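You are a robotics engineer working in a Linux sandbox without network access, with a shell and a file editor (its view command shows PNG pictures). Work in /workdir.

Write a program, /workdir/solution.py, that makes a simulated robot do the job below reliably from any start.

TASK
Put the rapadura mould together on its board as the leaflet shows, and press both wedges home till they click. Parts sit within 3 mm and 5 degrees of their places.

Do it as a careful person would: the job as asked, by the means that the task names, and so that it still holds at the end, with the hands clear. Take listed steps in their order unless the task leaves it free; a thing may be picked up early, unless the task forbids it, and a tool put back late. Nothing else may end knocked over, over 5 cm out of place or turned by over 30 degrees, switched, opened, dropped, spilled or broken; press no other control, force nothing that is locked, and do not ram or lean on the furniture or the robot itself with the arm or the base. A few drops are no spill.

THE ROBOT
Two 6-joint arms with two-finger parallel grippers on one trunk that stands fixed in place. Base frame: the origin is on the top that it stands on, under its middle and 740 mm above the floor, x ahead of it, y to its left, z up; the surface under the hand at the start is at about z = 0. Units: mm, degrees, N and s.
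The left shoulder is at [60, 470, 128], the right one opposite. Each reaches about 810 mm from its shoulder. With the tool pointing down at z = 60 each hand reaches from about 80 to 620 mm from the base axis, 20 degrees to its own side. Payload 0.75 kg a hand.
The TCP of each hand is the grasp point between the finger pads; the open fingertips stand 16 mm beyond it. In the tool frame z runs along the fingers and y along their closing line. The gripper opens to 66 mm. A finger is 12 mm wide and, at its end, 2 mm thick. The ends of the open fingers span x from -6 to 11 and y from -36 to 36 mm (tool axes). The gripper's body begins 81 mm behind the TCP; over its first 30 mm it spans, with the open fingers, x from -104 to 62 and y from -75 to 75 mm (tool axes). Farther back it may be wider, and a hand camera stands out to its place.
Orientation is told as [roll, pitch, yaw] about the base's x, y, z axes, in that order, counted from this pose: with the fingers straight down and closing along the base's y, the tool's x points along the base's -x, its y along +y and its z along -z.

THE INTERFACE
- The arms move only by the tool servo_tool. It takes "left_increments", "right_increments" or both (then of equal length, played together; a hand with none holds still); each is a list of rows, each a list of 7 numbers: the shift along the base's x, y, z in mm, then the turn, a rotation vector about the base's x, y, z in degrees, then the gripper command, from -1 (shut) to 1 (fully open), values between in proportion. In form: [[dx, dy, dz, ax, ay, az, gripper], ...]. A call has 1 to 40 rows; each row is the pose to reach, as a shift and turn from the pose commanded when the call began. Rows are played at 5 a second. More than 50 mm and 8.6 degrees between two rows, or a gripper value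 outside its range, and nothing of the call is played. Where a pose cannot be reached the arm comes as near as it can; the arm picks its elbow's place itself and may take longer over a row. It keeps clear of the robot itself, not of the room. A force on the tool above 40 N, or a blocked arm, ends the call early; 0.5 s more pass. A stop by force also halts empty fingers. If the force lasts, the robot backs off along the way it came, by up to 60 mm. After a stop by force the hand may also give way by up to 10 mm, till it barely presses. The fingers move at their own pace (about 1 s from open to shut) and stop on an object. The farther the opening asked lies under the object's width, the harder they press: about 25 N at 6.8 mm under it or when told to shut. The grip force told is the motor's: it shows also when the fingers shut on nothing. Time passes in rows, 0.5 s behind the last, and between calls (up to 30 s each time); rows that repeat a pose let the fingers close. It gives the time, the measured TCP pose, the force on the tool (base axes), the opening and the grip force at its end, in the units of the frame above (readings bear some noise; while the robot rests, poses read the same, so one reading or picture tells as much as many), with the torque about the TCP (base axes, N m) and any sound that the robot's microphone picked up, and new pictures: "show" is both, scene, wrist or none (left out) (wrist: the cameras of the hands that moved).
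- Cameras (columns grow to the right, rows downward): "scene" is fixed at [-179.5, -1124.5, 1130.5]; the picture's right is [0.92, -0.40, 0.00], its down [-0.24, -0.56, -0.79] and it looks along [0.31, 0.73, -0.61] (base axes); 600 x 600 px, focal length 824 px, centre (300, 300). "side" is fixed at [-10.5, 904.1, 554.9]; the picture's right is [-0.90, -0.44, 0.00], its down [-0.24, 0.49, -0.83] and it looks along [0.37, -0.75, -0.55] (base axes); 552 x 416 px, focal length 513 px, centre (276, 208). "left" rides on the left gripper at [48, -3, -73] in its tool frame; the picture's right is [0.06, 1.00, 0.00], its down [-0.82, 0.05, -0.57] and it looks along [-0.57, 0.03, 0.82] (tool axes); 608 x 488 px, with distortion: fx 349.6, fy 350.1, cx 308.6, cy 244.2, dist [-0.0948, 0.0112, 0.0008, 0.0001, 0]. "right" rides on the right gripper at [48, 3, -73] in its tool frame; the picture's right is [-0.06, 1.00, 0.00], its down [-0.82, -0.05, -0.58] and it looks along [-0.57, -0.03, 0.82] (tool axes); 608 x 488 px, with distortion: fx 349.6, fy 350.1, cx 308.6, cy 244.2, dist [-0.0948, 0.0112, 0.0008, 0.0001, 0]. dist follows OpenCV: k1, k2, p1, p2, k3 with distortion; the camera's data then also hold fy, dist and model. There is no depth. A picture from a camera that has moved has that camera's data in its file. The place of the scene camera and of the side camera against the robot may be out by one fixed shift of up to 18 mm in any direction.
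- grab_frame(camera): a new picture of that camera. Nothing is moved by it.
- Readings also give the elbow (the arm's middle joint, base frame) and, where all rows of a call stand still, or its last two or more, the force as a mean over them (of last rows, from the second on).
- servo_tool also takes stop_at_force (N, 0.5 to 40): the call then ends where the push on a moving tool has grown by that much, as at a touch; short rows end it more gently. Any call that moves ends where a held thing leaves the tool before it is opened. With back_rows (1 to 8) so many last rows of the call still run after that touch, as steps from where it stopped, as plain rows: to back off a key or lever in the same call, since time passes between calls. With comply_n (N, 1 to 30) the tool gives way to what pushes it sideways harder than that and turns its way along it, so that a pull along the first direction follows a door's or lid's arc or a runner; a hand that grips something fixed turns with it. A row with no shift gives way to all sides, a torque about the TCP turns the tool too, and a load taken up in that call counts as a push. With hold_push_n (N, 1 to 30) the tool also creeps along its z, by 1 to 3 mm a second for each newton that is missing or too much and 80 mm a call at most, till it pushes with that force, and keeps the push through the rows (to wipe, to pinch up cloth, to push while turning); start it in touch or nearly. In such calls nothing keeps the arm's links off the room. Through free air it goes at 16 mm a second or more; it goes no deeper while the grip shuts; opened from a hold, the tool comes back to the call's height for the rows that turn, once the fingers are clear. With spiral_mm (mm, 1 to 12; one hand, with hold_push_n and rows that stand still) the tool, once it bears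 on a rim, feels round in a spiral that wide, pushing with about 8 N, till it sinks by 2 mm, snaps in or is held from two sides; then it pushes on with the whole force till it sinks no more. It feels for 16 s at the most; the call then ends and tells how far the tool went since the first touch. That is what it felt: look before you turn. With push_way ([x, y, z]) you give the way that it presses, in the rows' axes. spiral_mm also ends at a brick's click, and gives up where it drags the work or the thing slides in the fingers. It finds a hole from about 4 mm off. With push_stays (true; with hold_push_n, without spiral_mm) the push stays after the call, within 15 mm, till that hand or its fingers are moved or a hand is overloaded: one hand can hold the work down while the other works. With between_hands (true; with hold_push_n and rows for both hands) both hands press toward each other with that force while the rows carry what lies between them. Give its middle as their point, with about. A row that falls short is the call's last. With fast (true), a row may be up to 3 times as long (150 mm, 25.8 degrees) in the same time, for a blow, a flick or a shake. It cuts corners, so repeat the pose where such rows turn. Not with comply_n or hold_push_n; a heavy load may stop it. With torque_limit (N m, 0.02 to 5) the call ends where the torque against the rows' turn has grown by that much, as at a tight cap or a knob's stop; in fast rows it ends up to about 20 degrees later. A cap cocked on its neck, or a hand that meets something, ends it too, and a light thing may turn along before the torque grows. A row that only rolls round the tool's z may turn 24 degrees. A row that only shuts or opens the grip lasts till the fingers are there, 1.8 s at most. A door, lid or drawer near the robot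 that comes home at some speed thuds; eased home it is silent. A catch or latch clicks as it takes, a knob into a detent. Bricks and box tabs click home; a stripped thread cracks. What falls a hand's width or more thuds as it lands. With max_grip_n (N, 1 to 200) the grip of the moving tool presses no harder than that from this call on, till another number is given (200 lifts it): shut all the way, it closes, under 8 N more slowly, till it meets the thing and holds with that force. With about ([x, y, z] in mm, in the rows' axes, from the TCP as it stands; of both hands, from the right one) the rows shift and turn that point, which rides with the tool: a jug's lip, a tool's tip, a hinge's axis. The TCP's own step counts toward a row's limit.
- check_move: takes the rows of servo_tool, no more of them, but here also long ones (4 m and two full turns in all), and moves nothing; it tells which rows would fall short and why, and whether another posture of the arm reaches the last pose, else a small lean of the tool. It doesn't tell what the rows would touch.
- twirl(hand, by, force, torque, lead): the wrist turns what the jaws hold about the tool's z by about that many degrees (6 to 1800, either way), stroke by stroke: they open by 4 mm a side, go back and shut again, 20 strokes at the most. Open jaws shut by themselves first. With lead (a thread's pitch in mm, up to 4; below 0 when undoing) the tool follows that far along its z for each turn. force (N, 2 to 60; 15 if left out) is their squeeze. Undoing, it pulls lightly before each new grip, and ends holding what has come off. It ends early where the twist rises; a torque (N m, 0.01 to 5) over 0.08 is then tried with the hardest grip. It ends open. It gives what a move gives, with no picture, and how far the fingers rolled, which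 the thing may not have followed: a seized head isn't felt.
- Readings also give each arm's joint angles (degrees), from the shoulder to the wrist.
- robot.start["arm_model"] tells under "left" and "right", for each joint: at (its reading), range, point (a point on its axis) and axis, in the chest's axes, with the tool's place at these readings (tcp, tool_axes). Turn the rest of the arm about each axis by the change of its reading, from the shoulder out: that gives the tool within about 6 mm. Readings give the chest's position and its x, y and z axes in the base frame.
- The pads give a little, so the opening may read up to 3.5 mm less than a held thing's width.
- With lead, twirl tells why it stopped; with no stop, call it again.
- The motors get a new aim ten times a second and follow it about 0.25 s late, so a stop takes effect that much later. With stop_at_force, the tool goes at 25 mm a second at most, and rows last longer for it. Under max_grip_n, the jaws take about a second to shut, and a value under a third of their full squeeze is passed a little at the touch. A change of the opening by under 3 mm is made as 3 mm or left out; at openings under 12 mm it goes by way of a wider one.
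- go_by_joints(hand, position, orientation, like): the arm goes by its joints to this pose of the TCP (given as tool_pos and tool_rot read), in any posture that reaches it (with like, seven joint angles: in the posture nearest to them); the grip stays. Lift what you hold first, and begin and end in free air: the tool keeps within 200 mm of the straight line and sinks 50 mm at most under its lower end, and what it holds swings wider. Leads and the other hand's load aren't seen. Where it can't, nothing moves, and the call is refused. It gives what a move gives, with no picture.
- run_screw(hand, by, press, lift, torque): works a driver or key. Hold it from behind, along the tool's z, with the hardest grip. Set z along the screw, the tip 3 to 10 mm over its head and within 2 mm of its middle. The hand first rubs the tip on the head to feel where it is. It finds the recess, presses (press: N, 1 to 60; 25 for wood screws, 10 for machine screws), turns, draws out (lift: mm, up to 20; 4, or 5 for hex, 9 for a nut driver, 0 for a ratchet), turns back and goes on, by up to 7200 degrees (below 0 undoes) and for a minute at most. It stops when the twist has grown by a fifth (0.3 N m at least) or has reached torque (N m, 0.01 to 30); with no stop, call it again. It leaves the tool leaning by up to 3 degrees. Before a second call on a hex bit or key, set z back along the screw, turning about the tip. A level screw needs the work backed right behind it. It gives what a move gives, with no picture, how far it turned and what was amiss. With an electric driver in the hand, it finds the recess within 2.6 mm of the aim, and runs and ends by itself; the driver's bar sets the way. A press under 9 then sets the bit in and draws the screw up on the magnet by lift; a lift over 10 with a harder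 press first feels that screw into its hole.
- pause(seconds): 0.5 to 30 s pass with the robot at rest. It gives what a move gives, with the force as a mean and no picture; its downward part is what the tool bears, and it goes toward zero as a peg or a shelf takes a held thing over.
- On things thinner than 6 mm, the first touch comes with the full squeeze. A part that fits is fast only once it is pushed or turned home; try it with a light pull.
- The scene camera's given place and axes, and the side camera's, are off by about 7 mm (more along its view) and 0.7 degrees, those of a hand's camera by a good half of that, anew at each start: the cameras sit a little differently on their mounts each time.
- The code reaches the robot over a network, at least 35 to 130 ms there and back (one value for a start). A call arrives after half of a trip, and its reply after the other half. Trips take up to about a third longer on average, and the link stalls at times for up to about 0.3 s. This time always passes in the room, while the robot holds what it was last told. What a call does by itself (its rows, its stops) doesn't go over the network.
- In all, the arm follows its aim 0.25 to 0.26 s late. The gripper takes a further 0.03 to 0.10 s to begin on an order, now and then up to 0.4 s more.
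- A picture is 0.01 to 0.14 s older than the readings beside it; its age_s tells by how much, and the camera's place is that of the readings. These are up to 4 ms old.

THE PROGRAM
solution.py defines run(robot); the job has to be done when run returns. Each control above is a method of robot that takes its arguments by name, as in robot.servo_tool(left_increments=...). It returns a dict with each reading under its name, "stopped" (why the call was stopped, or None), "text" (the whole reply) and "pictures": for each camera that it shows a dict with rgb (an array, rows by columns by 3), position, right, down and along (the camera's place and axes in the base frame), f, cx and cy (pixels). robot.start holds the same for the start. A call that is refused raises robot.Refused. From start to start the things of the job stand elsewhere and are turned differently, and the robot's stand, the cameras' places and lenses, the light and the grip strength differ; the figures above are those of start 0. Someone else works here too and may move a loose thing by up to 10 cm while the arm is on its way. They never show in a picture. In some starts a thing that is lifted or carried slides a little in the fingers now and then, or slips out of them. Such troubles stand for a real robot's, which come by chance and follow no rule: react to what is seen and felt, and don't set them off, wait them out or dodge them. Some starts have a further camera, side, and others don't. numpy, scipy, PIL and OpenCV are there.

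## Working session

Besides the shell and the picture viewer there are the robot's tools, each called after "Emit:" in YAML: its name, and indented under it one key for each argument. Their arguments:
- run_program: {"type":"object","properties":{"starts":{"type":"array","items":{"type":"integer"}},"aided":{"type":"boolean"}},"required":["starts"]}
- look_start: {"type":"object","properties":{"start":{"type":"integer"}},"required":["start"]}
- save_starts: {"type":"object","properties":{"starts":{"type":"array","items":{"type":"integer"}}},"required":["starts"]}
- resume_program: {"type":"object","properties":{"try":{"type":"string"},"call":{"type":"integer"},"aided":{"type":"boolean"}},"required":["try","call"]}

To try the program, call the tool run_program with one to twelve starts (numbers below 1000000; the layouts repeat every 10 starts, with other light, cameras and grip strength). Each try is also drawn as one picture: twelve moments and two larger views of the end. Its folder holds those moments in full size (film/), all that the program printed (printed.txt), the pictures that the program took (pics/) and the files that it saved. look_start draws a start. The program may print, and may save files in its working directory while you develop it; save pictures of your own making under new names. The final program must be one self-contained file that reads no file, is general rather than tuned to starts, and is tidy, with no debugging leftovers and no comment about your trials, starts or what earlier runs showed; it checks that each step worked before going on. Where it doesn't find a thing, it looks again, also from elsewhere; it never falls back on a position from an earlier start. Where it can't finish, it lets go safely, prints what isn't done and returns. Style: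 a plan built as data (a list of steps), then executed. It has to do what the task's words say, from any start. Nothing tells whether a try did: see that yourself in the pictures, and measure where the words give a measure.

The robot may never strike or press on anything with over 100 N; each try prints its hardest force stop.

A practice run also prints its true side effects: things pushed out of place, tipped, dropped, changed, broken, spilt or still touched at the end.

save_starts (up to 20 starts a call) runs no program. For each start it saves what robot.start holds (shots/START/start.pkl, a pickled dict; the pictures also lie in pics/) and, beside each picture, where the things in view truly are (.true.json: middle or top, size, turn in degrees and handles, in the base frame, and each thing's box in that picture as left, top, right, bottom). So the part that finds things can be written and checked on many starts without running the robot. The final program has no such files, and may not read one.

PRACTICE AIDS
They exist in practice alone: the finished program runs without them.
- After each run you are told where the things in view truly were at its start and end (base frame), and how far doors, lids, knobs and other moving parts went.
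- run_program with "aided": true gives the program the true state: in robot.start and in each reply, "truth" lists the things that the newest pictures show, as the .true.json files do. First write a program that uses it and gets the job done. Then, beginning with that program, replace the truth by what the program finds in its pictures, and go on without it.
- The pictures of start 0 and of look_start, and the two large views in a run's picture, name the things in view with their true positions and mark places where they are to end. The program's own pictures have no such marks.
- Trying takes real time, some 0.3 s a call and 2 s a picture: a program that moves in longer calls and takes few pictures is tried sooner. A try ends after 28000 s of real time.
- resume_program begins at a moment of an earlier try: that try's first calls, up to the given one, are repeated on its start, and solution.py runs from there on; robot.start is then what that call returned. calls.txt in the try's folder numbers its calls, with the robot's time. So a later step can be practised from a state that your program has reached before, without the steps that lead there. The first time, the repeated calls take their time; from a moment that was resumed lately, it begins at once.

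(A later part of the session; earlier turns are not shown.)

```bash
cd /workdir; cat src/p5b_fallen.py src/p5_scene.py
```

```text
# ---------------------------------------------------------------- fallen parts

def skin(shape):
    """Points spread over the part's faces, slots left aside, and for each the outward normal times its area."""
    outline = cv2.convexHull(shape.prisms[0].profile.astype(np.float32))[:, 0].astype(float)
    corners = Prism(outline, 1, shape.low[1], shape.high[1]).corners
    points, areas = [], []
    for face in ((0, 1, 2, 3), (4, 5, 6, 7), (0, 1, 5, 4), (1, 2, 6, 5), (2, 3, 7, 6), (3, 0, 4, 7)):
        a, b, c, d = corners[list(face)]
        counts = np.ceil(np.sqrt([norm(b - a), norm(d - a)]) * 0.65)
        area = np.cross(c - a, d - b) / 2 / counts.prod()
        for u, v in product(*((np.arange(count) + 0.5) / count for count in counts)):
            points.append((a + u * (b - a)) * (1 - v) + (d + u * (c - d)) * v - shape.middle)
            areas.append(area * np.sign(area @ points[-1]))
    return np.array(points), np.array(areas)


class Volume:
    """The room above the table around a point: how much each bit of it has a colour in all views."""
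    PITCH = 2.5

    def __init__(self, views, colour, centre):
        self.views, self.maps = views, [view.colours[colour].copy() for view in views]
        self.origin = np.array([centre[0] - 220, centre[1] - 220, 0])
        points = self.origin + self.PITCH * np.moveaxis(np.mgrid[:177, :177, :42], 0, -1)
        seen = [apply(inv(view.camera), points.reshape(177, -1, 3)) for view in views]
        self.pixels = [view.project(local).astype(np.float32) for view, local in zip(views, seen)]
        self.visible = np.array([view.sees(local) for view, local in zip(views, seen)])
        self.values = None

    def explain(self, prisms):
        """Takes known things out of the colour maps, and builds the volume from the rest."""
        for view, colour_map in zip(self.views, self.maps):
            known = np.zeros(colour_map.shape, np.uint8)
            for prism in prisms:
                edges = np.linspace(prism.edges[:, 0], prism.edges[:, 1], 8).reshape(-1, 3)
                outline = cv2.convexHull(view.project(apply(inv(view.camera), edges)).round().astype(np.int32))
                cv2.fillPoly(known, [outline], 1)
            np.minimum(colour_map, 0, out=colour_map, where=cv2.dilate(known, np.ones((5, 5))) > 0)
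        votes = [View.sample(colour_map, pixels) for colour_map, pixels in zip(self.maps, self.pixels)]
        mean = (self.visible * votes).sum(0) / np.maximum(self.visible.sum(0), 2.5)
        self.values = np.pad(mean.reshape(177, 177, 42) - 0.3, 1, constant_values=-1)

    def best_places(self, shape, most):
        """Poses in which the shape's faces hold the most colour. Of a slat, the steep faces count little."""
        sides = 1 if shape is WEDGE else 0.1
        random, (points, areas) = np.random.default_rng(0), skin(shape)
        seeds = self.origin + self.PITCH * (np.argwhere(self.values > 0.3) - 1)
        if len(seeds) < 30:
            return []

        def worth(middles, turns):
            axes = turns.as_matrix()
            cells = np.rint((points @ axes.transpose(0, 2, 1) + middles[:, None] - self.origin) / self.PITCH) + 1
            cells = np.clip(cells, 0, np.subtract(self.values.shape, 1)).astype(int)
            weights = np.clip(axes[:, 2] @ areas.T + sides * norm(areas, axis=1), 0, norm(areas, axis=1))
            return (self.values[cells[..., 0], cells[..., 1], cells[..., 2]] * weights).sum(1)

        count = 12000
        angles = random.normal(size=(count, 3)) * (180, 8, 15) + 90 * random.integers(4, size=(count, 3)) * (
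            0, shape is WEDGE, 1)
        middles, turns = random.choice(seeds, count) - (0, 0, 8), Rotation.from_euler("ZYX", angles, degrees=True)
        worths = worth(middles, turns)
        for size in np.geomspace(1, 0.08, 60):
            keep = np.argsort(-worths)[:max(int(0.9 * len(worths)), 300)]
            middles, turns, worths = middles[keep], turns[keep], worths[keep]
            steps = size * random.normal(size=(len(keep), 6)) * (random.random((len(keep), 6)) < 0.5)
            new_middles = middles + turns.apply(steps[:, :3] * (shape.size / 6 + 5))
            new_turns = turns * Rotation.from_rotvec(steps[:, 3:] * 25 / (shape.size.max() - shape.size + 50))
            new_worths = worth(new_middles, new_turns)
            better = new_worths > worths
            middles[better], worths[better] = new_middles[better], new_worths[better]
            turns = Rotation.from_quat(np.where(better[:, None], new_turns.as_quat(), turns.as_quat()))
        places = []
        for index in np.argsort(-worths)[:np.count_nonzero(worths > 100)]:
            place = pose(middles[index], turns[index].as_matrix()) @ pose(-shape.middle)
            corners = apply(place, shape.corners)
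            if all(cdist(corners, apply(other, shape.corners)).min(1).mean() > 7 for other in places):
                places.append(place)
        return places[:most]


def lookalikes(shape):
    """Turns of a part about its middle that hardly change its outline."""
    turns = product((0, 180), (0, 90, 180, 270) if shape is WEDGE else (0,))
    return [pose(shape.middle) @ placed(yaw=yaw, roll=roll) @ pose(-shape.middle) for roll, yaw in turns]


def fit_anyhow(views, shape, guesses, prisms):
    """The pose near one of the guesses, or a turn of it that looks alike, in which the edges fit all views best."""
    to_cameras = [inv(view.camera) for view in views]
    blockers = [[prism.moved(to_camera) for prism in prisms] for to_camera in to_cameras]

    def fitted(guess):
        sigmas = (4, 3, 3, 8, 8, 15) if shape is WEDGE else (12, 3, 4, 10, 1.5, 1.5)
        fit = fit_shape(shape, leeway(sigmas, shape.middle),
                        *((view, to @ guess, near) for view, to, near in zip(views, to_cameras, blockers)))
        return guess @ nudge(fit.change), fit

    def best_of(starts):
        return max((fitted(start @ alike) for start in starts for alike in lookalikes(shape)),
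                   key=lambda pair: pair[1].support)

    place, _ = best_of(guesses)
    place, _ = best_of([place @ placed(shift) for shift in ((0,) if shape is WEDGE else (0, -35, 35, -68, 68))])
    return best_of([place])


# ---------------------------------------------------------------- what is where

@dataclass(eq=False)
class Part:
    shape: Shape
    place: np.ndarray

    @property
    def middle(self):
        return apply(self.place, self.shape.middle)

    @property
    def spine(self):
        """Points along the middle of the part."""
        return apply(self.place, self.shape.middle + np.outer(np.linspace(-0.4, 0.4, 15), (self.shape.size[0], 0, 0)))

    @property
    def stands(self):
        """Whether it is upright on the table, or in its pocket."""
        return self.place[2, 2] > 0.98 and self.place[2, 3] < 12

    @property
    def pocket(self):
        return POCKET.moved(self.place) if self.shape is WEDGE and self.stands and self.place[2, 3] > 3 else []

    @property
    def prisms(self):
        return self.shape.moved(self.place) + self.pocket


@dataclass(eq=False)
class Seat:
    """Where a part belongs, in the board's axes.

    On its way down the part dips into the mould at `entry` above that place, and the fit gets tight at `gate`.
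    `slack` is how well it has to be lined up, along and across. `side` tells the hand that puts it in.
    """
    shape: Shape
    place: np.ndarray
    entry: float
    gate: float
    slack: tuple
    side: str

    @property
    def release(self):
        """How high above its place the part may be let go."""
        return max(self.gate - 4, 0)

    @property
    def places(self):
        """A slat fits either way round."""
        return [self.place] if self.shape is WEDGE else [self.place, self.place @ placed(yaw=180)]


@dataclass
class Search:
    """How one kind of loose part is looked for, where it stands and where it lies."""
    heights: tuple
    foot: float
    sigmas: tuple
    yaw_step: int
    mistakes: list
    least_score: float
    lying_colour: str
    lying_sigmas: tuple


SEARCHES = {
    LONG: Search((4, 20, 40), 0, (8, 3, 0.3, 0.5, 0.1, 2), 3, [placed(x) for x in range(-70, 71, 23)], 0.55,
                 "light brown", (6, 3, 3, 4, 2.5, 2.5)),
    CROSS: Search((36,), 0, (6, 3, 0.3, 0.5, 0.1, 2), 3, [placed(x) for x in range(-60, 61, 15)], 0.6,
                  "light yellow", (6, 3, 3, 4, 2.5, 2.5)),
    WEDGE: Search((42, 66), 6, (3, 3, 0.5, 1, 1.5, 12), 15,
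                  [placed(10, yaw=yaw) @ placed(-10) for yaw in range(0, 360, 45)], 0.61, "red", (3, 3, 3, 5, 5, 6)),
}
TABLE = (0, 700, -400, 700)


def swung(hold, angle):
    """How a part sits in the fingers after it has swung about their pads."""
    return pose(PADS) @ placed(pitch=angle) @ pose(-PADS) @ hold


class Scene:
    """What the hand cameras have found: the board, the parts seated on it and the loose ones."""

    def __init__(self, robot):
        self.robot, self.estimate = robot, Estimate()
        self.arms = {side: Arm(robot, side, self.estimate) for side in ("left", "right")}
        self.board_found = False
        self.mould, self.filled, self.loose, self.missed, self.pockets = BOARD, [], [], [], []
        for arm in self.arms.values():
            self.find_mount(arm, View(robot.start["pictures"][arm.side]))

    def find_mount(self, arm, view):
        """Learns how the camera sits on the hand, from the fingers in its picture."""
        def fit_from(shift, learn_above=1.0):
            self.estimate.suppose_mount(arm, shift)
            return self.estimate.fit(view, Fingers(arm.opening), lambda: inv(self.estimate.mount(arm)),
                                     leeway((0.1,) * 3 + (0.02,) * 3), learn_above=learn_above)

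        shifts = [(0, 0, 0), *product((-3, 3), (-3, 3), (-5, 5)), *product((-7, 0, 7), (-7, 0, 7), (0,))]
        fit_from(max(shifts, key=lambda shift: fit_from(shift).score - 0.005 * norm(shift)), learn_above=0.6)

    @property
    def board(self):
        return self.estimate.board

    def other(self, arm):
        return self.arms["right" if arm.side == "left" else "left"]

    def mark(self, seat, filled):
        self.filled = [other for other in self.filled if other is not seat] + [seat] * filled
        parts = [prism for other in self.filled for prism in other.shape.moved(other.place)]
        self.mould = Shape("mould", "brown", BOARD.prisms + parts)

    def doubt(self, part):
        """Notes that the part is no longer where it was last known."""
        self.loose = [other for other in self.loose if other is not part]
        self.missed.append(part)

    def parts(self, shape):
        return [part for part in self.loose if part.shape is shape]

    def prisms(self, without=None):
        """Everything that stands on the table."""
        loose = [prism for part in self.loose if part is not without for prism in part.prisms]
        return loose + (self.mould.moved(self.board) if self.board_found else [])

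    def obstacles(self, without=None):
        return self.prisms(without) + self.pockets + LEAFLET.moved(self.board)

    def blockers(self, arm, prisms):
        """The prisms, and the other hand if it is at work, in the camera's axes."""
        other, to_camera = self.other(arm), inv(arm.camera)
        other_hand = gripper(round(other.opening)).moved(other.tool) if other.held else []
        return [prism.moved(to_camera) for prism in prisms + other_hand]

    def look(self, arm):
        """Takes a picture; measures the held part and the mould in it."""
        arm.view = View(self.robot.grab_frame(camera=arm.side)["pictures"][arm.side])
        for outline in finger_outlines(arm.opening):
            arm.view.cover(apply(inv(self.estimate.mount(arm)), outline), 7)
        if arm.held:
            self.measure_hold(arm)
        if self.board_found:
            self.measure_board(arm)
        arm.view.camera = arm.camera

    def measure_hold(self, arm):
        """Refines how the part sits in the fingers, and follows it where it has slid or swung."""
        closing = np.abs(arm.hold[1, :3]).argmax()
        axes = [[1, 0, 2], [0, 1, 2], [0, 2, 1]][closing]

        def fitted(swing, slide, shifts=(1.2, 0.3, 3), turns=(0.5, 3, 0.4)):
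            seating = shifted(swung(arm.last_seating, swing), *(-slide * arm.tool[2, :3]))
            freedom = leeway((*np.take(shifts, axes), *np.take(turns, axes)), apply(inv(seating), PADS))
            fit = fit_shape(arm.held, freedom, (arm.view, inv(self.estimate.mount(arm)) @ seating, ()))
            return fit.score * (fit.count > 20), seating @ nudge(fit.change)

        best, hold = fitted(0, 0, (0.6, 0.3, 0.6), (0.5, 0.35, 0.4))
        if best > 0.5:
            arm.hold = hold
        for slips, least in (([(0, 0)], 0.55), (product((0, -8, 8, -15, 15, -22, 22, -30, 30), (0, 7, 14)), 0.65)):
            score, hold = max((fitted(*slip) for slip in slips), key=lambda pair: pair[0])
            if score > best + 0.05 or best < 0.5: print('      still', round(best, 2), 'slid', round(score, 2), nudge_of(inv(arm.last_seating) @ hold))  # dev
            if score > max(best + 0.08, least):
                arm.hold = arm.last_seating = hold
            best = max(best, score)
            if best > 0.65:
                break

    def watch(self, arm):
        """Measures from the side, with the free hand's camera, how the other hand holds its part."""
        holder = self.other(arm)
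        self.look(arm)
        slips = {*product((0, -9, 9), (0, -10, 10), (0, 8)), *product((0,), range(-50, 51, 10), (0,))}
        for hold in (holder.hold, holder.first_seating):
            guesses = [holder.tool @ swung(hold, swing) @ placed(along, 0, -slide) for swing, along, slide in slips]
            freedom = leeway((4, 0.5, 3, 0.7, 3, 0.4), apply(inv(hold), PADS))
            place, fit = self.measure(arm, holder.held, guesses, freedom, self.prisms())
            change = nudge_of(inv(holder.tool @ hold) @ place)
            print('      watch', round(fit.score, 2), fit.count, change)  # dev
            if fit.score > 0.6 and fit.count > 40:
                holder.hold = holder.last_seating = hold @ nudge(change * (1, 0, 1, 0, 1, 0))
                break

    def measure_board(self, arm):
        held = [Part(holder.held, holder.tool @ holder.hold) for holder in self.arms.values() if holder.held]
        in_front = [prism for part in self.loose + held for prism in part.prisms]
        return self.estimate.fit(arm.view, self.mould, lambda: inv(arm.camera) @ self.board,
                                 leeway((0.3,) * 3 + (0.06,) * 3), self.blockers(arm, in_front), learn_above=0.42)

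    def find_board(self, arm):
        matches = colour_matches(arm.view, arm.camera, "brown", BOARD.size[:2], (5, 28), (100, 650, -150, 450),
                                 range(-120, -59, 2), 1)
        for x, y, yaw in matches:
            self.estimate.suppose_board(placed(x, y, 0, yaw))
            self.board_found = self.measure_board(arm).score > 0.5
        return self.board_found

    def measure(self, arm, shape, guesses, freedom, prisms, learn_above=1.0, favour=1.0):
        """Where the last picture shows a part that is about at one of the guesses, and the fit.

        The merit of the first guess counts `favour` times.
        """
        blockers = self.blockers(arm, prisms)

        def fit_at(guess, learn_above=1.0):
            if shape is WEDGE and not arm.view.shows(shape, inv(arm.camera) @ guess):
                return Fit(np.zeros(6), freedom, freedom)
            pocket = [prism.moved(inv(arm.camera)) for prism in Part(shape, guess).pocket]
            return self.estimate.fit(arm.view, shape, lambda: inv(arm.camera) @ guess, freedom,
                                     blockers + pocket, learn_above)

        best = guesses[0]
        if len(guesses) > 1:
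            best = max(guesses, key=lambda guess: fit_at(guess).merit * (favour if guess is guesses[0] else 1))
        fit = fit_at(best, learn_above)
        return best @ nudge(freedom @ inv(fit.prior) @ fit.change), fit

    def on_board(self, point):
        return np.all(np.abs(apply(inv(self.board), point)[:2]) < BOARD.high[:2] + 8)

    def in_the_way(self, part):
        """Whether a loose part lies where the mould goes."""
        outline = apply(inv(self.board) @ part.place, part.shape.outline)
        return np.all(np.abs(outline[:, :2]) < (150, 100), axis=1).any()

    def spot(self, arm, shape):
        """Notes the loose parts of one kind that the last picture shows whole."""
        search = SEARCHES[shape]
        for x, y, yaw in colour_matches(arm.view, arm.camera, shape.colour, shape.size[:2], search.heights, TABLE,
                                        range(0, 180, search.yaw_step), 8):
            if self.on_board((x, y, 0)):
                continue
            guess = placed(x, y, search.foot, yaw) @ placed(-shape.middle[0])
            place, fit = self.measure(arm, shape, [guess @ mistake for mistake in search.mistakes],
                                      leeway(search.sigmas, shape.middle * (1, 1, 0)), self.mould.moved(self.board))
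            if fit.score > search.least_score and fit.count > 25:
                self.add_if_new(Part(shape, place))

    def add_if_new(self, part):
        if all(prism.distance(part.spine) > 2 for prism in self.prisms()):
            self.loose.append(part)

    def spot_fallen(self, views, missed):
        """Notes the parts of one kind that lie in any way around where one was missed."""
        shape, search = missed.shape, SEARCHES[missed.shape]
        volume = Volume(views, search.lying_colour, missed.middle)
        volume.explain([prism for seat in self.filled for prism in seat.shape.moved(self.board @ seat.place)
                        if seat.shape is shape])
        heights = (0, BOARD_TOP, LUG_TOP, MOULD_TOP) if self.on_board(missed.middle) else (0, BOARD_TOP)
        landings = [placed(*missed.place[:2, 3], z, yaw_of(missed.place)) for z in heights]
        for _ in range(5):
            volume.explain([prism for part in self.parts(shape) for prism in shape.moved(part.place)])
            guesses = volume.best_places(shape, 3) + landings
            if not guesses:
                break
            place, fit = fit_anyhow(views, shape, guesses, self.prisms())
            part, landings = Part(shape, place), []
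            print('     fallen?', round(fit.score, 2), fit.count, part.middle, 'up', place[2, :3].round(2).tolist())  # dev
            if fit.score > 0.62 and fit.support > shape.size.max() / 3:
                standing = placed(*place[:2, 3], search.foot * (place[2, 3] > 3), yaw_of(place))
                self.add_if_new(Part(shape, standing) if part.stands else part)
            volume.explain(shape.moved(guesses[0]))

    def confirm(self, arm, part, first):
        """Measures a part from near, the first time with wider doubts. False where it is not there any more.

        A standing slat is seen end on, which tells little about its place along itself, so the known place is favoured.
        """
        shape, search = part.shape, SEARCHES[part.shape]
        mistakes = [pose(sign * 7 * axis) for axis in np.eye(3)[:2 if part.stands else 3] for sign in (1, -1)]
        freedom, favour = leeway(search.lying_sigmas, shape.middle), 1
        if part.stands:
            freedom = leeway(np.minimum(search.sigmas, 5 if first else 2), shape.middle * (1, 1, 0))
        if part.stands and shape is not WEDGE:
            mistakes, favour = search.mistakes, 1.5
        guesses = [part.place] + [part.place @ mistake for mistake in mistakes if first]
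        place, fit = self.measure(arm, shape, guesses, freedom, self.prisms(without=part), search.least_score, favour)
        print('     confirm', round(fit.score, 2), fit.count, nudge_of(inv(part.place) @ place)) if not part.stands or fit.score < 0.65 else 0  # dev
        is_there = fit.score > (search.least_score if first and part in self.loose else 0.5)
        if is_there:
            part.place = place
        return is_there

    def in_seat(self, arm, seat):
        """The part that the last picture shows in or on the seat, or None."""
        goal = self.board @ seat.place
        sigmas = (1.5, 2.5, 3, 2.5, 4, 0.7) if seat.shape is WEDGE else (1.5, 1, 3, 2.5, 1.5, 0.7)
        guesses = [shifted(goal, z=lift) for lift in np.arange(0, seat.entry + 1, 9)]
        place, fit = self.measure(arm, seat.shape, guesses, leeway(sigmas), self.prisms())
        print('     in seat', round(fit.score, 2), fit.count, nudge_of(inv(goal) @ place))  # dev
        return Part(seat.shape, place) if fit.score > 0.57 else None

    def height_in(self, seat, part):
        """How far the highest end of the part is above its place."""
        foot = seat.shape.foot
        return (apply(inv(self.board @ seat.place) @ part.place, foot) - foot)[:, 2].max()
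```

```bash
cd /workdir; cat src/p3_arm.py src/p2_shapes.py
```

```text
# ---------------------------------------------------------------- arms

class Chain:
    """Kinematics of one arm."""
    JOINTS = [0, 1, 3, 4, 5, 6]

    def __init__(self, model, chest):
        self.zero, self.limits, points, axes = (
            np.array(model[key], float)[self.JOINTS] for key in ("at", "range", "point", "axis"))
        self.points = points + chest
        self.axes = axes / norm(axes, axis=1, keepdims=True)
        self.tool = pose(np.add(model["tcp"], chest), squared_up(np.transpose(model["tool_axes"])))
        shoulder, elbow, wrist = self.points[[1, 2, 4]]
        self.wrist, self.span = apply(inv(self.tool), wrist), norm(elbow - shoulder) + norm(wrist - elbow)

    def forward(self, joints):
        """The tool's pose, and its change per degree of each joint."""
        link, axes, points = np.eye(4), [], []
        for axis, point, angle in zip(self.axes, self.points, joints - self.zero):
            axes.append(link[:3, :3] @ axis)
            points.append(apply(link, point))
            rotation = turn(axis * angle)
            link = link @ pose(point - rotation @ point, rotation)
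        tool = link @ self.tool
        levers = np.radians(np.cross(axes, tool[:3, 3] - points))
        return tool, np.vstack([levers.T, np.transpose(axes)])

    def solve(self, goal, joints):
        """Joint angles near the given ones that reach the goal, or None."""
        if norm(apply(goal, self.wrist) - self.points[1]) > self.span:
            return None
        joints = np.array(joints, float)
        for _ in range(40):
            tool, slopes = self.forward(joints)
            miss = difference(goal, tool)
            if norm(miss) < 0.005:
                return joints
            step = np.linalg.solve(slopes.T @ slopes + 1e-4 * np.eye(6), slopes.T @ miss)
            joints += step * min(1, 15 / np.abs(step).max())
            if joints[4] < 0:
                joints[3:] = joints[3] + 180, -joints[4], joints[5] + 180
        return None


class Friction:
    """Learns how far each joint trails its command: a sag, and a band to either side of it."""
    USUAL = np.array([[0, 0.13], [0, 0.98], [-0.28, 0.37], [0, 0.15], [-0.15, 0.28], [0, 0.14]])
    LEEWAY = (1.4, 0.6)

    def __init__(self):
        self.state = self.USUAL.copy()
        self.spread = np.array([np.diag([0.25, 0.15 * band]) ** 2 for band in self.USUAL[:, 1]])

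    @staticmethod
    def terms(sense, reach):
        return np.column_stack([np.ones(6), sense * [1, 0.36 + 0.0016 * reach, 1, 1, 1, 1]])

    def lead(self, sense, reach):
        """How far the command has to lie ahead for joints that move in the given senses."""
        shoulder_sag = np.array([0, 0.96 - 0.0045 * reach, 0, 0, 0, 0])
        return shoulder_sag + (self.terms(sense, reach) * self.state).sum(1)

    def learn(self, lag, sense, reach, travel):
        surprise = np.clip(lag - self.lead(sense, reach), -1, 1)
        drift = 0.03 + 0.005 * min(travel, 50)
        for joint, terms in enumerate(self.terms(sense, reach)):
            spread = self.spread[joint]
            spread += np.diag([drift, 0.1 * drift]) ** 2
            if sense[joint]:
                gain = spread @ terms / (terms @ spread @ terms + 0.18 ** 2)
                self.state[joint] += gain * surprise[joint]
                spread -= np.outer(gain, terms @ spread)
        self.state = np.clip(self.state, self.USUAL - self.LEEWAY, self.USUAL + self.LEEWAY)


class Arm:
    """Moves one hand through true poses, making up for joint friction and reading errors."""
    FULL_OPENING, LONGEST_ROW = 66.0, (48, 8.3)
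    MOST_WAIST, LEAST_ELBOW, LEAST_WRIST = 75.5, 22, 12

    def __init__(self, robot, side, estimate):
        self.robot, self.side, self.estimate = robot, side, estimate
        self.chain = Chain(robot.start["arm_model"][side], np.array(robot.start["chest position"]))
        self.limits = self.chain.limits + (3, -3)
        self.limits[0, 1], self.limits[2, 0], self.limits[4, 0] = self.MOST_WAIST, self.LEAST_ELBOW, self.LEAST_WRIST
        self.friction = Friction()
        self.note(robot.start)
        self.aim = self.resting_aim()
        self.mount = inv(self.reading) @ camera_pose(robot.start["pictures"][side])
        self.grip_command, self.play, self.clicked, self.aim_known = 1.0, 14, False, True
        self.view = None
        self.held = self.hold = self.first_seating = self.last_seating = self.lost = None

    def note(self, reply):
        roll, pitch, yaw = reply[self.side + "_tool_rot"]
        self.reading = hand(*reply[self.side + "_tool_pos"], yaw, pitch, roll)
        rounded = np.array(reply[self.side + "_joint angles"])[Chain.JOINTS]
        exact = self.chain.solve(self.reading, rounded)
        self.joints = rounded if exact is None else exact
        self.opening = reply[self.side + "_opening"]
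        self.force = np.array(reply[self.side + "_wrist_force"])  # dev

    @property
    def tool(self):
        return self.estimate.tool(self)

    @property
    def camera(self):
        return self.estimate.camera(self)

    def posture(self, goal, near=None):
        """Readings at which the tool truly is at the goal, whatever the joints' limits; or None."""
        offsets = self.estimate.joint_offsets(self)
        joints = self.chain.solve(goal, (self.joints if near is None else near) + offsets)
        return None if joints is None else wrapped(joints - offsets)

    def joints_for(self, goal, near=None, margin=0):
        """The posture for the goal, or None where that is out of reach."""
        joints, (low, high) = self.posture(goal, near), self.limits.T
        within = joints is not None and np.all((joints > low + 6 * margin) & (joints < high - margin))
        return joints if within else None

    def can_use(self, tool, rise):
        joints = self.joints_for(tool, margin=1)
        return joints is not None and self.joints_for(shifted(tool, z=rise), joints, margin=1) is not None

    def effort(self, start, goal):
        """A cost of working at the goal: less for a small turn, and with the camera towards the shoulder."""
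        if not self.can_use(goal, 50):
            return np.inf
        outward = goal[:2, 3] - self.chain.points[0, :2]
        swing = abs(wrapped(yaw_of(goal) - yaw_of(start)))
        return 1 + goal[:2, 0] @ outward / norm(outward) + swing / 200

    def raised(self, tool, height):
        """The pose brought up to that height at least, and drawn in or ahead if the arm's reach asks for it."""
        inward, high = (self.chain.points[0] - tool[:3, 3])[:2], shifted(tool, z=max(height - tool[2, 3], 0))
        shifts = [pull * inward / norm(inward) + (ahead, 0) for pull, ahead in product(range(0, 100, 10), (0, 15, 30))]
        for shift in sorted(shifts, key=norm):
            if self.joints_for(shifted(high, *shift), margin=0.3) is not None:
                return shifted(high, *shift)
        return high

    def facing(self, point, bearing, distance, slant):
        """A pose in which the camera looks at the point from that side, past the fingers, or None."""
        ray = turn((0, 0, bearing)) @ turn((0, slant, 0)) @ (0, 0, -1)
        for yaw in (180, 150, 210, 120, 240, 90, 270):
            level = hand(yaw=bearing + yaw)[:3, :3]
            axis = np.cross(level @ turn((0, -14, 0))[:, 2], ray)
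            axes = turn(axis * np.degrees(np.arcsin(norm(axis))) / norm(axis)) @ level
            tool = pose(point - distance * ray - axes @ self.mount[:3, 3], axes)
            if self.joints_for(tool, margin=1) is not None:
                return tool
        return None

    def reach_of(self, tool):
        return norm(tool[:2, 3] - self.chain.points[0, :2])

    def resting_aim(self):
        sag = self.friction.lead(np.zeros(6), self.reach_of(self.reading))
        return self.chain.forward(self.joints + sag)[0]

    def renew_aim(self):
        """After a stop it is not known which pose the rows count from, so that pose is set anew."""
        self.aim = self.resting_aim()
        angles = Rotation.from_matrix((self.aim @ inv(DOWN))[:3, :3]).as_euler("xyz", degrees=True)
        self.aim_known = False
        with suppress(self.robot.Refused):
            self.note(self.robot.go_by_joints(hand=self.side, position=self.aim[:3, 3].tolist(),
                                              orientation=angles.tolist(), like=np.insert(self.joints, 2, 0).tolist()))
            self.aim_known = True

    def follow(self, path, touching=False):
        """Plays the poses of the path, one a row. Tells why the arm was stopped, if it was."""
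        start = rest = joints = self.joints
        sense, aims = np.zeros(6), [self.aim]
        for goal in path:
            wanted = self.posture(goal, joints)
            if wanted is None or np.abs(np.clip(wanted, *self.limits.T) - wanted).max() > 5:
                raise Trouble(f"the {self.side} arm cannot reach {goal[:3, 3].round()}")
            joints = np.clip(wanted, *self.limits.T)
            gap = joints - rest
            sense = np.where(np.abs(gap) > 0.06, np.sign(gap), np.where(gap * sense >= 0, sense, 0))
            rest = np.where(sense != 0, joints, rest)
            command = rest + self.friction.lead(sense, self.reach_of(goal))
            aims += between(aims[-1], self.chain.forward(command)[0], *self.LONGEST_ROW)
        learning, stopped = self.aim_known and not touching, None
        for first in range(1, len(aims), 40):
            stopped = stopped or self.send(aims[first:first + 40])
        travel = np.abs(self.joints - start)
        self.estimate.age(self, travel)
        if learning and not stopped:
            self.friction.learn(command - self.joints, sense, self.reach_of(self.reading), travel.max())
        return stopped

    def send(self, aims):
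        rows = [[*difference(aim, self.aim).tolist(), self.grip_command] for aim in aims]
        reply = self.robot.servo_tool(**{self.side + "_increments": rows})
        self.note(reply)
        self.aim = aims[-1]
        self.clicked |= any(sound in reply.get("heard", "") for sound in ("snap", "click"))
        stopped = reply["stopped"] or ("out of reach" if "out of reach" in reply["text"] else "")
        if stopped or reply.get("heard"): print('   !!', stopped, reply.get("heard"), self.opening, self.tool[:3, 3])  # dev
        if stopped or not self.aim_known:
            self.renew_aim()
        if self.held and (self.opening < 5 or "left the tool" in stopped):
            self.held, self.lost = None, Part(self.held, self.tool @ self.hold)
            raise Trouble(f"the {self.lost.shape.name} has slipped out of the fingers")
        return stopped

    def can_follow(self, path, joints):
        for goal in path:
            before, joints = joints, self.joints_for(goal, joints)
            if joints is None or np.abs(joints - before).max() > 90:
                return False
        return True

    def way(self, start, goal, step):
        """Poses up to the goal: on the straight line where the joints allow it, else as the joints go."""
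        straight = between(start, goal, step, step / 5)
        first, last = self.posture(start), self.posture(goal)
        if first is None or last is None or len(straight) < 3 or self.can_follow(straight, first):
            return straight
        count = max(len(straight), int(np.abs(last - first).max() / (step / 5)))
        offsets = self.estimate.joint_offsets(self)
        curved = [self.chain.forward(joints + offsets)[0] for joints in np.linspace(first, last, count + 1)]
        line = np.linspace(start[:3, 3], goal[:3, 3], count + 1)
        turning = [pose(point, tool[:3, :3]) for point, tool in zip(line, curved)]
        if self.can_follow(turning, first):
            return turning[1:]
        return [self.raised(tool, point[2]) for point, tool in zip(line, curved)][1:]

    def lowest(self, tool):
        """The height of the held part's lowest corner, with the tool at that pose."""
        return apply(tool @ self.hold, self.held.corners)[:, 2].min()

    def kept_up(self, start, way):
        """The way, raised wherever the held part would swing down on it."""
        floor = min(self.lowest(start), self.lowest(way[-1]), 110)
        dips = [floor - self.lowest(tool) for tool in way]
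        return [self.raised(tool, tool[2, 3] + dip) if dip > 1 else tool for tool, dip in zip(way, dips)]

    def go(self, *goals, step=35, touching=False):
        """Moves through the goals, `step` mm a row."""
        path = [self.tool]
        for goal in goals:
            way = self.way(path[-1], goal, step)
            path += self.kept_up(path[-1], way) if self.held else way
        return self.follow(path[1:] + path[-1:], touching)

    def move(self, *goals, step=35):
        """Goes through free air, where a stop means trouble."""
        stopped = self.go(*goals, step=step)
        if stopped:
            raise Trouble(f"the {self.side} arm did not get through: {stopped}")

    def dipped(self, tool, depth):
        """Where the pose gets when the shoulder alone lowers it by that depth."""
        lowered = self.joints + (0, np.degrees(depth / self.reach_of(tool)), 0, 0, 0, 0)
        return self.chain.forward(lowered)[0] @ inv(self.chain.forward(self.joints)[0]) @ tool

    def push(self, *depths):
        """Aims ever deeper under the tool, up to a click.

        Only the shoulder is moved: it is the joint that gives way, so the tool doesn't wander when it meets something.
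        """
        start = self.tool
        for before, depth in zip((0, *depths), depths):
            path = [self.dipped(start, part) for part in (*np.arange(before + 3, depth, 3), depth, depth)]
            if self.follow(path, touching=True) or self.clicked:
                break
            print('   push', depth, difference(self.tool, start), self.force) if len(depths) > 1 else 0  # dev

    def settle(self, goal, tolerance):
        """Goes to the goal through free air, and corrects till the readings agree with it."""
        for _ in range(4):
            self.move(goal)
            miss = norm(difference(goal, self.tool) * (1, 1, 1, 1.5, 1.5, 1.5))
            if miss < tolerance:
                return
        if miss > 5: print('   settle', miss, difference(goal, self.tool), self.force)  # dev
        if miss > 15:
            raise Trouble(f"something is in the way of the {self.side} hand")

    def relax(self):
        """Takes the push off whatever the tool touches."""
        self.send(between(self.aim, self.resting_aim(), *self.LONGEST_ROW))

    def ask_opening(self, opening):
        """Sets the opening that the fingers take with the next move."""
        self.grip_command = 2 * float(opening) / self.FULL_OPENING - 1

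    def grip(self, opening):
        self.ask_opening(opening)
        self.send([self.aim] * 2)


# ---------------------------------------------------------------- shapes

class Prism:
    """A polygon drawn out along one axis of its frame."""

    def __init__(self, profile, axis, low, high, frame=np.eye(4)):
        self.profile, self.axis, self.low, self.high = np.array(profile, float), axis, low, high
        self.frame, self.plane = frame, [k for k in range(3) if k != axis]
        ends = np.array([np.insert(self.profile, axis, at, axis=1) for at in (low, high)])
        self.box = ends.min((0, 1)), ends.max((0, 1))
        first, last = apply(frame, ends)
        self.corners = np.concatenate([first, last])
        self.edges = np.concatenate([np.stack(pair, 1) for pair in (
            (first, last), (first, np.roll(first, 1, 0)), (last, np.roll(last, 1, 0)))])

    def moved(self, place):
        return Prism(self.profile, self.axis, self.low, self.high, place @ self.frame)

    def distance(self, points):
        """How far the nearest of the points is from the box around the prism."""
        local = apply(inv(self.frame), points)
        beyond = np.maximum(self.box[0] - local, local - self.box[1])
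        return (norm(np.maximum(beyond, 0), axis=1) + np.minimum(beyond.max(1), 0)).min()

    def hides(self, points, eye):
        """Which of the points lie behind the prism, seen from the eye."""
        def cross(a, b):
            return a[..., 0] * b[..., 1] - a[..., 1] * b[..., 0]

        def nonzero(values):
            return np.where(np.abs(values) < 1e-9, 1e-9, values)

        points, eye = apply(inv(self.frame), points), apply(inv(self.frame), eye)
        rays = eye - points
        ends = (np.array([[self.low], [self.high]]) - points[:, self.axis]) / nonzero(rays[:, self.axis])
        enter = np.maximum(ends.min(0), 0.4 / norm(rays, axis=1))
        leave = np.minimum(ends.max(0), 1)
        sides = np.roll(self.profile, -1, 0) - self.profile
        to_sides, flat = self.profile - points[:, None, self.plane], rays[:, None, self.plane]
        slant = nonzero(cross(flat, sides))
        depth, share = cross(to_sides, sides) / slant, cross(to_sides, flat) / slant
        hits = (share >= 0) & (share < 1) & (depth > enter[:, None])
        return (leave > enter) & ((hits.sum(1) % 2 == 1) | (hits & (depth < leave[:, None])).any(1))


class Shape:
    """A part. Its origin is on its foot, x runs along it and z points up."""

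    def __init__(self, name, colour, prisms):
        self.name, self.colour, self.prisms = name, colour, prisms
        self.finest_gap = 3 if len(prisms) == 1 else 7
        self.edges = np.concatenate([prism.edges for prism in prisms])
        self.corners = np.concatenate([prism.corners for prism in prisms])
        self.foot = self.corners[self.corners[:, 2] == 0]
        self.low, self.high = self.corners.min(0), self.corners.max(0)
        self.middle, self.size = (self.low + self.high) / 2, self.high - self.low
        self.outline = np.linspace(self.edges[:, 0], self.edges[:, 1], 7).reshape(-1, 3)

    def moved(self, place):
        return [prism.moved(place) for prism in self.prisms]


def block(x0, x1, y0, y1, z0, z1):
    return Prism([(x0, z0), (x1, z0), (x1, z1), (x0, z1)], 1, y0, y1)


def slots(middles, top, floor, half_width, chamfer=(0, 0)):
    """The outline of slots in a level edge, from high x to low x."""
    flank = [(half_width + chamfer[0], top), (half_width, top - chamfer[1]), (half_width, floor)]
    flank = flank if chamfer[0] else flank[1:]
    outline = flank + [(-x, z) for x, z in reversed(flank)]
    return [(middle + x, z) for middle in sorted(middles, reverse=True) for x, z in outline]


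GROOVES = (66, 0, -66)
NOTCHES = (-105, -35, 35, 105)
HALF_SLOT = 6.7
BOARD_TOP, GROOVE_FLOOR, LUG_TOP, MOULD_TOP = 30, 25, 56, 66


def board_prisms():
    grooved = [(-110, 0), (110, 0), (110, BOARD_TOP),
               *slots(GROOVES, BOARD_TOP, GROOVE_FLOOR, 6.55, (1.5, 1.5)), (-110, BOARD_TOP)]
    stop = [(-138, BOARD_TOP), (-112.4, BOARD_TOP), (-112.4, LUG_TOP - 4.7), (-117.1, LUG_TOP), (-138, LUG_TOP)]
    ramp = [(121.8, BOARD_TOP), (150, BOARD_TOP), (150, LUG_TOP), (126.6, LUG_TOP)]
    return [Prism(grooved, 0, -141.1, 141.1),
            block(141.1, 175, -110, 110, 0, BOARD_TOP), block(-175, -141.1, -110, 110, 0, BOARD_TOP),
            Prism(stop, 1, 17, 49), Prism(stop, 1, -49, -17), Prism(ramp, 1, 15, 51), Prism(ramp, 1, -51, -15)]


BOARD = Shape("board", "brown", board_prisms())
LONG = Shape("long slat", "brown", [Prism(
    [(-140, 0), (140, 0), (140, 41), *slots(NOTCHES, 41, 22.5, HALF_SLOT, (2, 2.5)), (-140, 41)], 1, -6, 6)])
CROSS = Shape("cross slat", "yellow", [Prism(
    [(-92, 36), (92, 36), (92, 0), *slots(GROOVES, 0, 18.5, HALF_SLOT), (-92, 0)], 1, -6, 6)])
WEDGE = Shape("wedge", "red", [Prism([(0, 0), (9, 0), (21.3, 62), (0, 62)], 1, -15, 15)])
POCKET = Shape("pocket", "brown", [block(-20, 35, -22, 22, -6, 16)])
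# The room behind the board in which the leaflet leans, in the board's axes.
LEAFLET = Shape("leaflet", "white", [block(-190, 190, 195 + 0.45 * z, 400, z, z + 54) for z in range(0, 270, 54)])

# The outline of one shut finger in tool axes, as its camera sees it: far flank, tip, near flank, root.
FINGER = np.array([(-26.8, 6.8, -52), (-2, -0.1, 16.6), (8, 0.35, 17.7), (17.8, 23.6, -33.2),
                   (23.2, 70, -40.5), (-26.8, 70, -62)])
FINGERTIP = 17
PADS = np.array([3, 0, 9])


def finger_outlines(opening):
    return [(FINGER + (0, opening / 2, 0)) * (1, side, 1) for side in (1, -1)]


@lru_cache
def gripper(opening):
    """Boxes around the fingers, and then around their roots, their rail and the cameras, in tool axes."""
    half = opening / 2
    fingers = [block(-4 - 0.4 * up, 9 + 0.2 * up, *sorted((side * half, side * (half + 0.46 * up))),
                     FINGERTIP - up, FINGERTIP - up + 12.5) for up in (12.5, 25, 37.5, 50) for side in (1, -1)]
    return Shape("gripper", "black", fingers + [
        block(-27, 24, -36 - half, 36 + half, -81, -33), block(-30, 30, -75, 75, -115, -81),
        block(40, 78, -24, 24, -81, -61), block(-104, 78, -32, 32, -200, -81)])


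class Fingers:
    """The sharp outline of both fingers, as a shape to fit."""
    prisms, finest_gap = (), 7

    def __init__(self, opening):
        self.edges = np.concatenate([np.stack([line[:3], line[1:4]], 1) for line in finger_outlines(opening)])
```

```bash
cd /workdir; cat dev/sub.py; cat dev/mc.py; cat src/x_tooth.py; cat src/x_drop3.py
```

```text
def sub(f,a,b):
    f='/workdir/src/'+f+'.py'; s=open(f).read(); assert s.count(a)==1,(f,s.count(a),a); open(f,'w').write(s.replace(a,b))
def cut(f,a,b,new):
    """replace from marker a up to (not including) marker b"""
    f='/workdir/src/'+f+'.py'; s=open(f).read(); assert s.count(a)==1,(f,s.count(a),a); i=s.index(a); j=s.index(b,i+1) if b else len(s); open(f,'w').write(s[:i]+new+s[j:])
from s104 import *
import collections
def layout(k):
    T=truth(f'x_start{k}'); return T
def build(k,rng,shape):
    S.Scene.find_mount=lambda *a:None
    job=S.Job(types.SimpleNamespace(start=log[0][2])); sc=job.scene
    bx=370 if k in (0,1,3) else 320
    sc.estimate.suppose_board(S.placed(bx,150,0,-90)); sc.board_found=True
    sc.estimate.state[:6]=rng.normal(size=6)*[.7,.8,.8,1.5,1.5,1.5]; sc.estimate.state[12:18]=rng.normal(size=6)*[.7,.8,.8,1.5,1.5,1.5]
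    for s,a in sc.arms.items(): a.joints=a.joints_for(S.PARKED[s])
    L=LAY[k]; parts={S.LONG:[S.Part(S.LONG,S.placed(x,y,0,w)) for x,y,w in L['l']],S.CROSS:[S.Part(S.CROSS,S.placed(x,y,0,w)) for x,y,w in L['c']]}
    wedges=[S.Part(S.WEDGE,S.placed(x,y,6,w)@S.placed(-10.6)) for x,y,w in L['w']]
    n=int(rng.integers(len(parts[shape]))); own=list(rng.permutation(parts[shape]))[n:]
    done=n+(3 if shape is S.CROSS else 0)
    for i in range(done): sc.mark(S.SEATS[i],True)
    src_=own.pop(0); sc.loose=own+wedges+(parts[S.CROSS] if shape is S.LONG else [])
    start=src_.place
    if shape is S.CROSS and rng.random()<.4: start=job.planner.free_spots(S.CROSS,S.WITHIN_BOTH_REACHES)[0]
    for _ in range(50):
        to=np.array([bx,150])-start[:2,3]; sh=to/np.linalg.norm(to)*rng.random()**2*110+rng.normal(size=2)*8; r=rng.choice([90,-90])
        P=S.shifted(start,*sh,6)@S.placed(yaw=rng.normal()*10)@S.placed(roll=r)@S.placed(z=rng.random()*15)
        part=S.Part(shape,P); pts=S.apply(P,np.vstack([shape.outline,np.linspace((-90,0,18),(90,0,18),40)]))
        if min(p.distance(pts) for p in sc.prisms())>0.3 and all(part.prisms[0].distance(S.apply(np.eye(4),np.linspace(p.edges[:,0],p.edges[:,1],12).reshape(-1,3)))>0 for p in sc.prisms()): break
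    else: return None
    sc.loose.append(part); return job,part,S.SEATS[done]
LAY={0:dict(l=[(391,372,-13),(352,455,-6),(444,538,13)],c=[(191,-52,-72),(281,-154,-94),(357,-166,-92),(409,-197,-102)],w=[(493,-91,-86),(497,-145,-86)]),
1:dict(l=[(348,397,1),(351,469,1),(453,532,-6)],c=[(172,-160,-122),(311,-138,-108),(403,-197,-91),(434,-160,-90)],w=[(502,-146,-61),(528,-194,-61)]),
2:dict(l=[(341,362,3),(455,434,-13),(402,539,-9)],c=[(165,-191,-91),(253,-165,-103),(316,-138,-87),(429,-132,-81)],w=[(507,-131,-94),(503,-185,-94)]),
3:dict(l=[(328,348,-1),(459,423,8),(437,539,10)],c=[(211,-189,-114),(337,-159,-80),(409,-191,-91),(461,-138,-87)],w=[(520,-37,-99),(512,-90,-99)]),
4:dict(l=[(328,357,5),(376,453,2),(341,543,11)],c=[(98,-71,-92),(168,-96,-71),(272,-154,-85),(392,-194,-72)],w=[(471,-8,-108),(454,-59,-108)]),
5:dict(l=[(322,376,-14),(395,465,-1),(392,523,-2)],c=[(113,-142,-90),(191,-143,-83),(242,-133,-88),(294,-141,-80)],w=[(463,-91,-92),(461,-145,-92)]),
6:dict(l=[(354,375,3),(374,442,-1),(358,521,-13)],c=[(131,-106,-128),(225,-160,-95),(440,-170,-85),(281,-155,-87)],w=[(555,-104,-126),(524,-148,-126)]),
7:dict(l=[(331,375,0),(310,434,-3),(357,512,11)],c=[(170,-33,-81),(258,-138,-81),(333,-135,-91),(400,-141,-78)],w=[(488,-53,-109),(471,-104,-109)]),
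8:dict(l=[(311,364,6),(341,437,0),(337,478,3)],c=[(113,-137,-103),(181,-157,-100),(268,-139,-70),(395,-161,-60)],w=[(524,-97,-91),(523,-151,-91)]),
9:dict(l=[(345,361,-4),(309,433,-11),(400,531,-3)],c=[(127,-67,-72),(253,-155,-88),(212,-152,-88),(468,-107,-110)],w=[(550,-64,-83),(557,-117,-83)])}
def simulate(job,seat):
    """Runs fetch with perfect hands till all parts of the kind are used."""
    sc,H=job.scene,job.hands; acts=[]
    class Stuck(Exception): pass
    def take(arm,part,grasp): sc.loose.remove(part); arm.held=part.shape; arm.hold=S.inv(grasp.shut_pose); acts.append('take'+('T' if grasp.play==7 else ''))
    def set_down(arm,spot): sc.loose.append(S.Part(arm.held,spot)); arm.held=None; acts.append('down')
    def hand_over(g,grasp): t=sc.other(g); t.held,g.held=g.held,None; acts.append('pass')
    def slide(first,part): acts.append('SLIDE%d'%len(job.planner.way_out(part,first))); acts.append((part.middle.round().tolist(),round(S.yaw_of(part.place)))); raise Stuck
    H.take,H.set_down,H.hand_over,H.slide_clear=take,set_down,hand_over,slide
    def doubt(part): acts.append('DOUBT'); acts.append((part.middle.round().tolist(),round(S.yaw_of(part.place)))); raise Stuck
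    sc.doubt=doubt
    try:
        for s in S.SEATS[S.SEATS.index(seat):]:
            if s.shape is not seat.shape: break
            job.fetch(job.left,s); job.left.held=None; sc.mark(s,True); acts.append('|')
    except Stuck: return False,acts
    except S.Trouble as e: return False,acts+[str(e)]
    return True,acts
if __name__=='__main__':
    shape=getattr(S,sys.argv[1]); t0=time.time(); C=collections.Counter()
    for i in range(int(sys.argv[2]),int(sys.argv[3])):
        if time.time()-t0>520: break
        rng=np.random.default_rng(i); b=build(i%10,rng,shape)
        if not b: continue
        job,part,seat=b; ok,acts=simulate(job,seat); C[ok]+=1; C['tooth']+='takeT' in acts
        if not ok: print(i,part.middle.round(),acts,flush=True)
    print(C,i)

_lift=Hands.lift; _take=Hands.take; _state={}
_run0=run
def run(robot):
    rng=np.random.default_rng(int(abs(robot.start['pictures']['left']['rgb'].astype(int).sum())))
    _state.update(rng=rng,todo={int(rng.integers(0,3)),int(rng.integers(3,7))},topple=True,now=False)
    _run0(robot)
def take(self,arm,part,grasp):
    n=len(self.scene.filled); _state['now']=n in _state['todo']; _state['todo'].discard(n); _state['w']=grasp.width
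    try: _take(self,arm,part,grasp)
    finally: _state['now']=False
def lift(arm):
    if not _state['now']: return _lift(arm)
    rng=_state['rng']; rise=max(CARRY_HEIGHTS[arm.held]-arm.lowest(arm.tool),0)
    top=arm.raised(arm.tool,arm.tool[2,3]+rise); to=np.array([330,150])-top[:2,3]; far=arm.raised(shifted(top,*(110*to/norm(to))),0)@placed(yaw=rng.normal()*12)
    path=[arm.tool]+arm.way(arm.tool,top,20)+arm.way(top,far,20)
    k=int(rng.integers(0,len(path)-3))
    if k: arm.go(*path[1:k+1],step=21)
    arm.lost=Part(arm.held,arm.tool@arm.hold); arm.held=None; arm.ask_opening(_state['w']+6); arm.follow(path[k+1:k+4])
    raise Trouble('forced drop')
Hands.take=take; Hands.lift=staticmethod(lift)
for _s in (LONG,CROSS):
    for _g in GRASPS[_s]:
        if _g.play==7: _g.cost-=6
    GRASPS[_s].sort(key=lambda g:g.cost)
_set_down=Hands.set_down
def set_down(self,arm,spot):
    if not (_state['topple'] and arm.held is CROSS and abs(spot[0,0])>.9 and spot[2,2]>.9 and -100<spot[1,3]<-60): return _set_down(self,arm,spot)
    _state['topple']=False; spot=shifted(spot,y=_state['rng'].uniform(0,8))
    self.carry(arm,spot); arm.settle(shifted(spot,z=10)@inv(arm.hold),1.5); arm.go(shifted(spot,z=-4)@inv(arm.hold),step=3,touching=True)
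    arm.lost=Part(CROSS,spot); arm.held=None; arm.relax(); arm.grip(60); arm.go(shifted(arm.tool,z=13),step=5); arm.go(shifted(arm.tool,y=38,z=5),step=6); arm.go(shifted(arm.tool,z=40),step=10)
    raise Trouble('forced topple')
Hands.set_down=set_down

_lift=Hands.lift; _take=Hands.take; _state={}
_run0=run
def run(robot):
    rng=np.random.default_rng(int(abs(robot.start['pictures']['left']['rgb'].astype(int).sum())))
    _state.update(rng=rng,todo={int(rng.integers(0,3)),int(rng.integers(3,5)),int(rng.integers(5,7)),int(rng.integers(7,9))},now=False)
    _run0(robot)
def take(self,arm,part,grasp):
    n=len(self.scene.filled); _state['now']=n in _state['todo']; _state['todo'].discard(n); _state['w']=grasp.width
    try: _take(self,arm,part,grasp)
    finally: _state['now']=False
def lift(arm):
    if not _state['now']: return _lift(arm)
    rng=_state['rng']; rise=max(CARRY_HEIGHTS[arm.held]-arm.lowest(arm.tool),0)
    top=arm.raised(arm.tool,arm.tool[2,3]+rise); to=np.array([330,150])-top[:2,3]; far=arm.raised(shifted(top,*(110*to/norm(to))),0)@placed(yaw=rng.normal()*12)
    path=[arm.tool]+arm.way(arm.tool,top,20)+arm.way(top,far,20)
    k=int(rng.integers(0,len(path)-3))
    if k: arm.go(*path[1:k+1],step=21)
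    arm.lost=Part(arm.held,arm.tool@arm.hold); arm.held=None; arm.ask_opening(_state['w']+6); arm.follow(path[k+1:k+4])
    raise Trouble('forced drop')
Hands.take=take; Hands.lift=staticmethod(lift)
```

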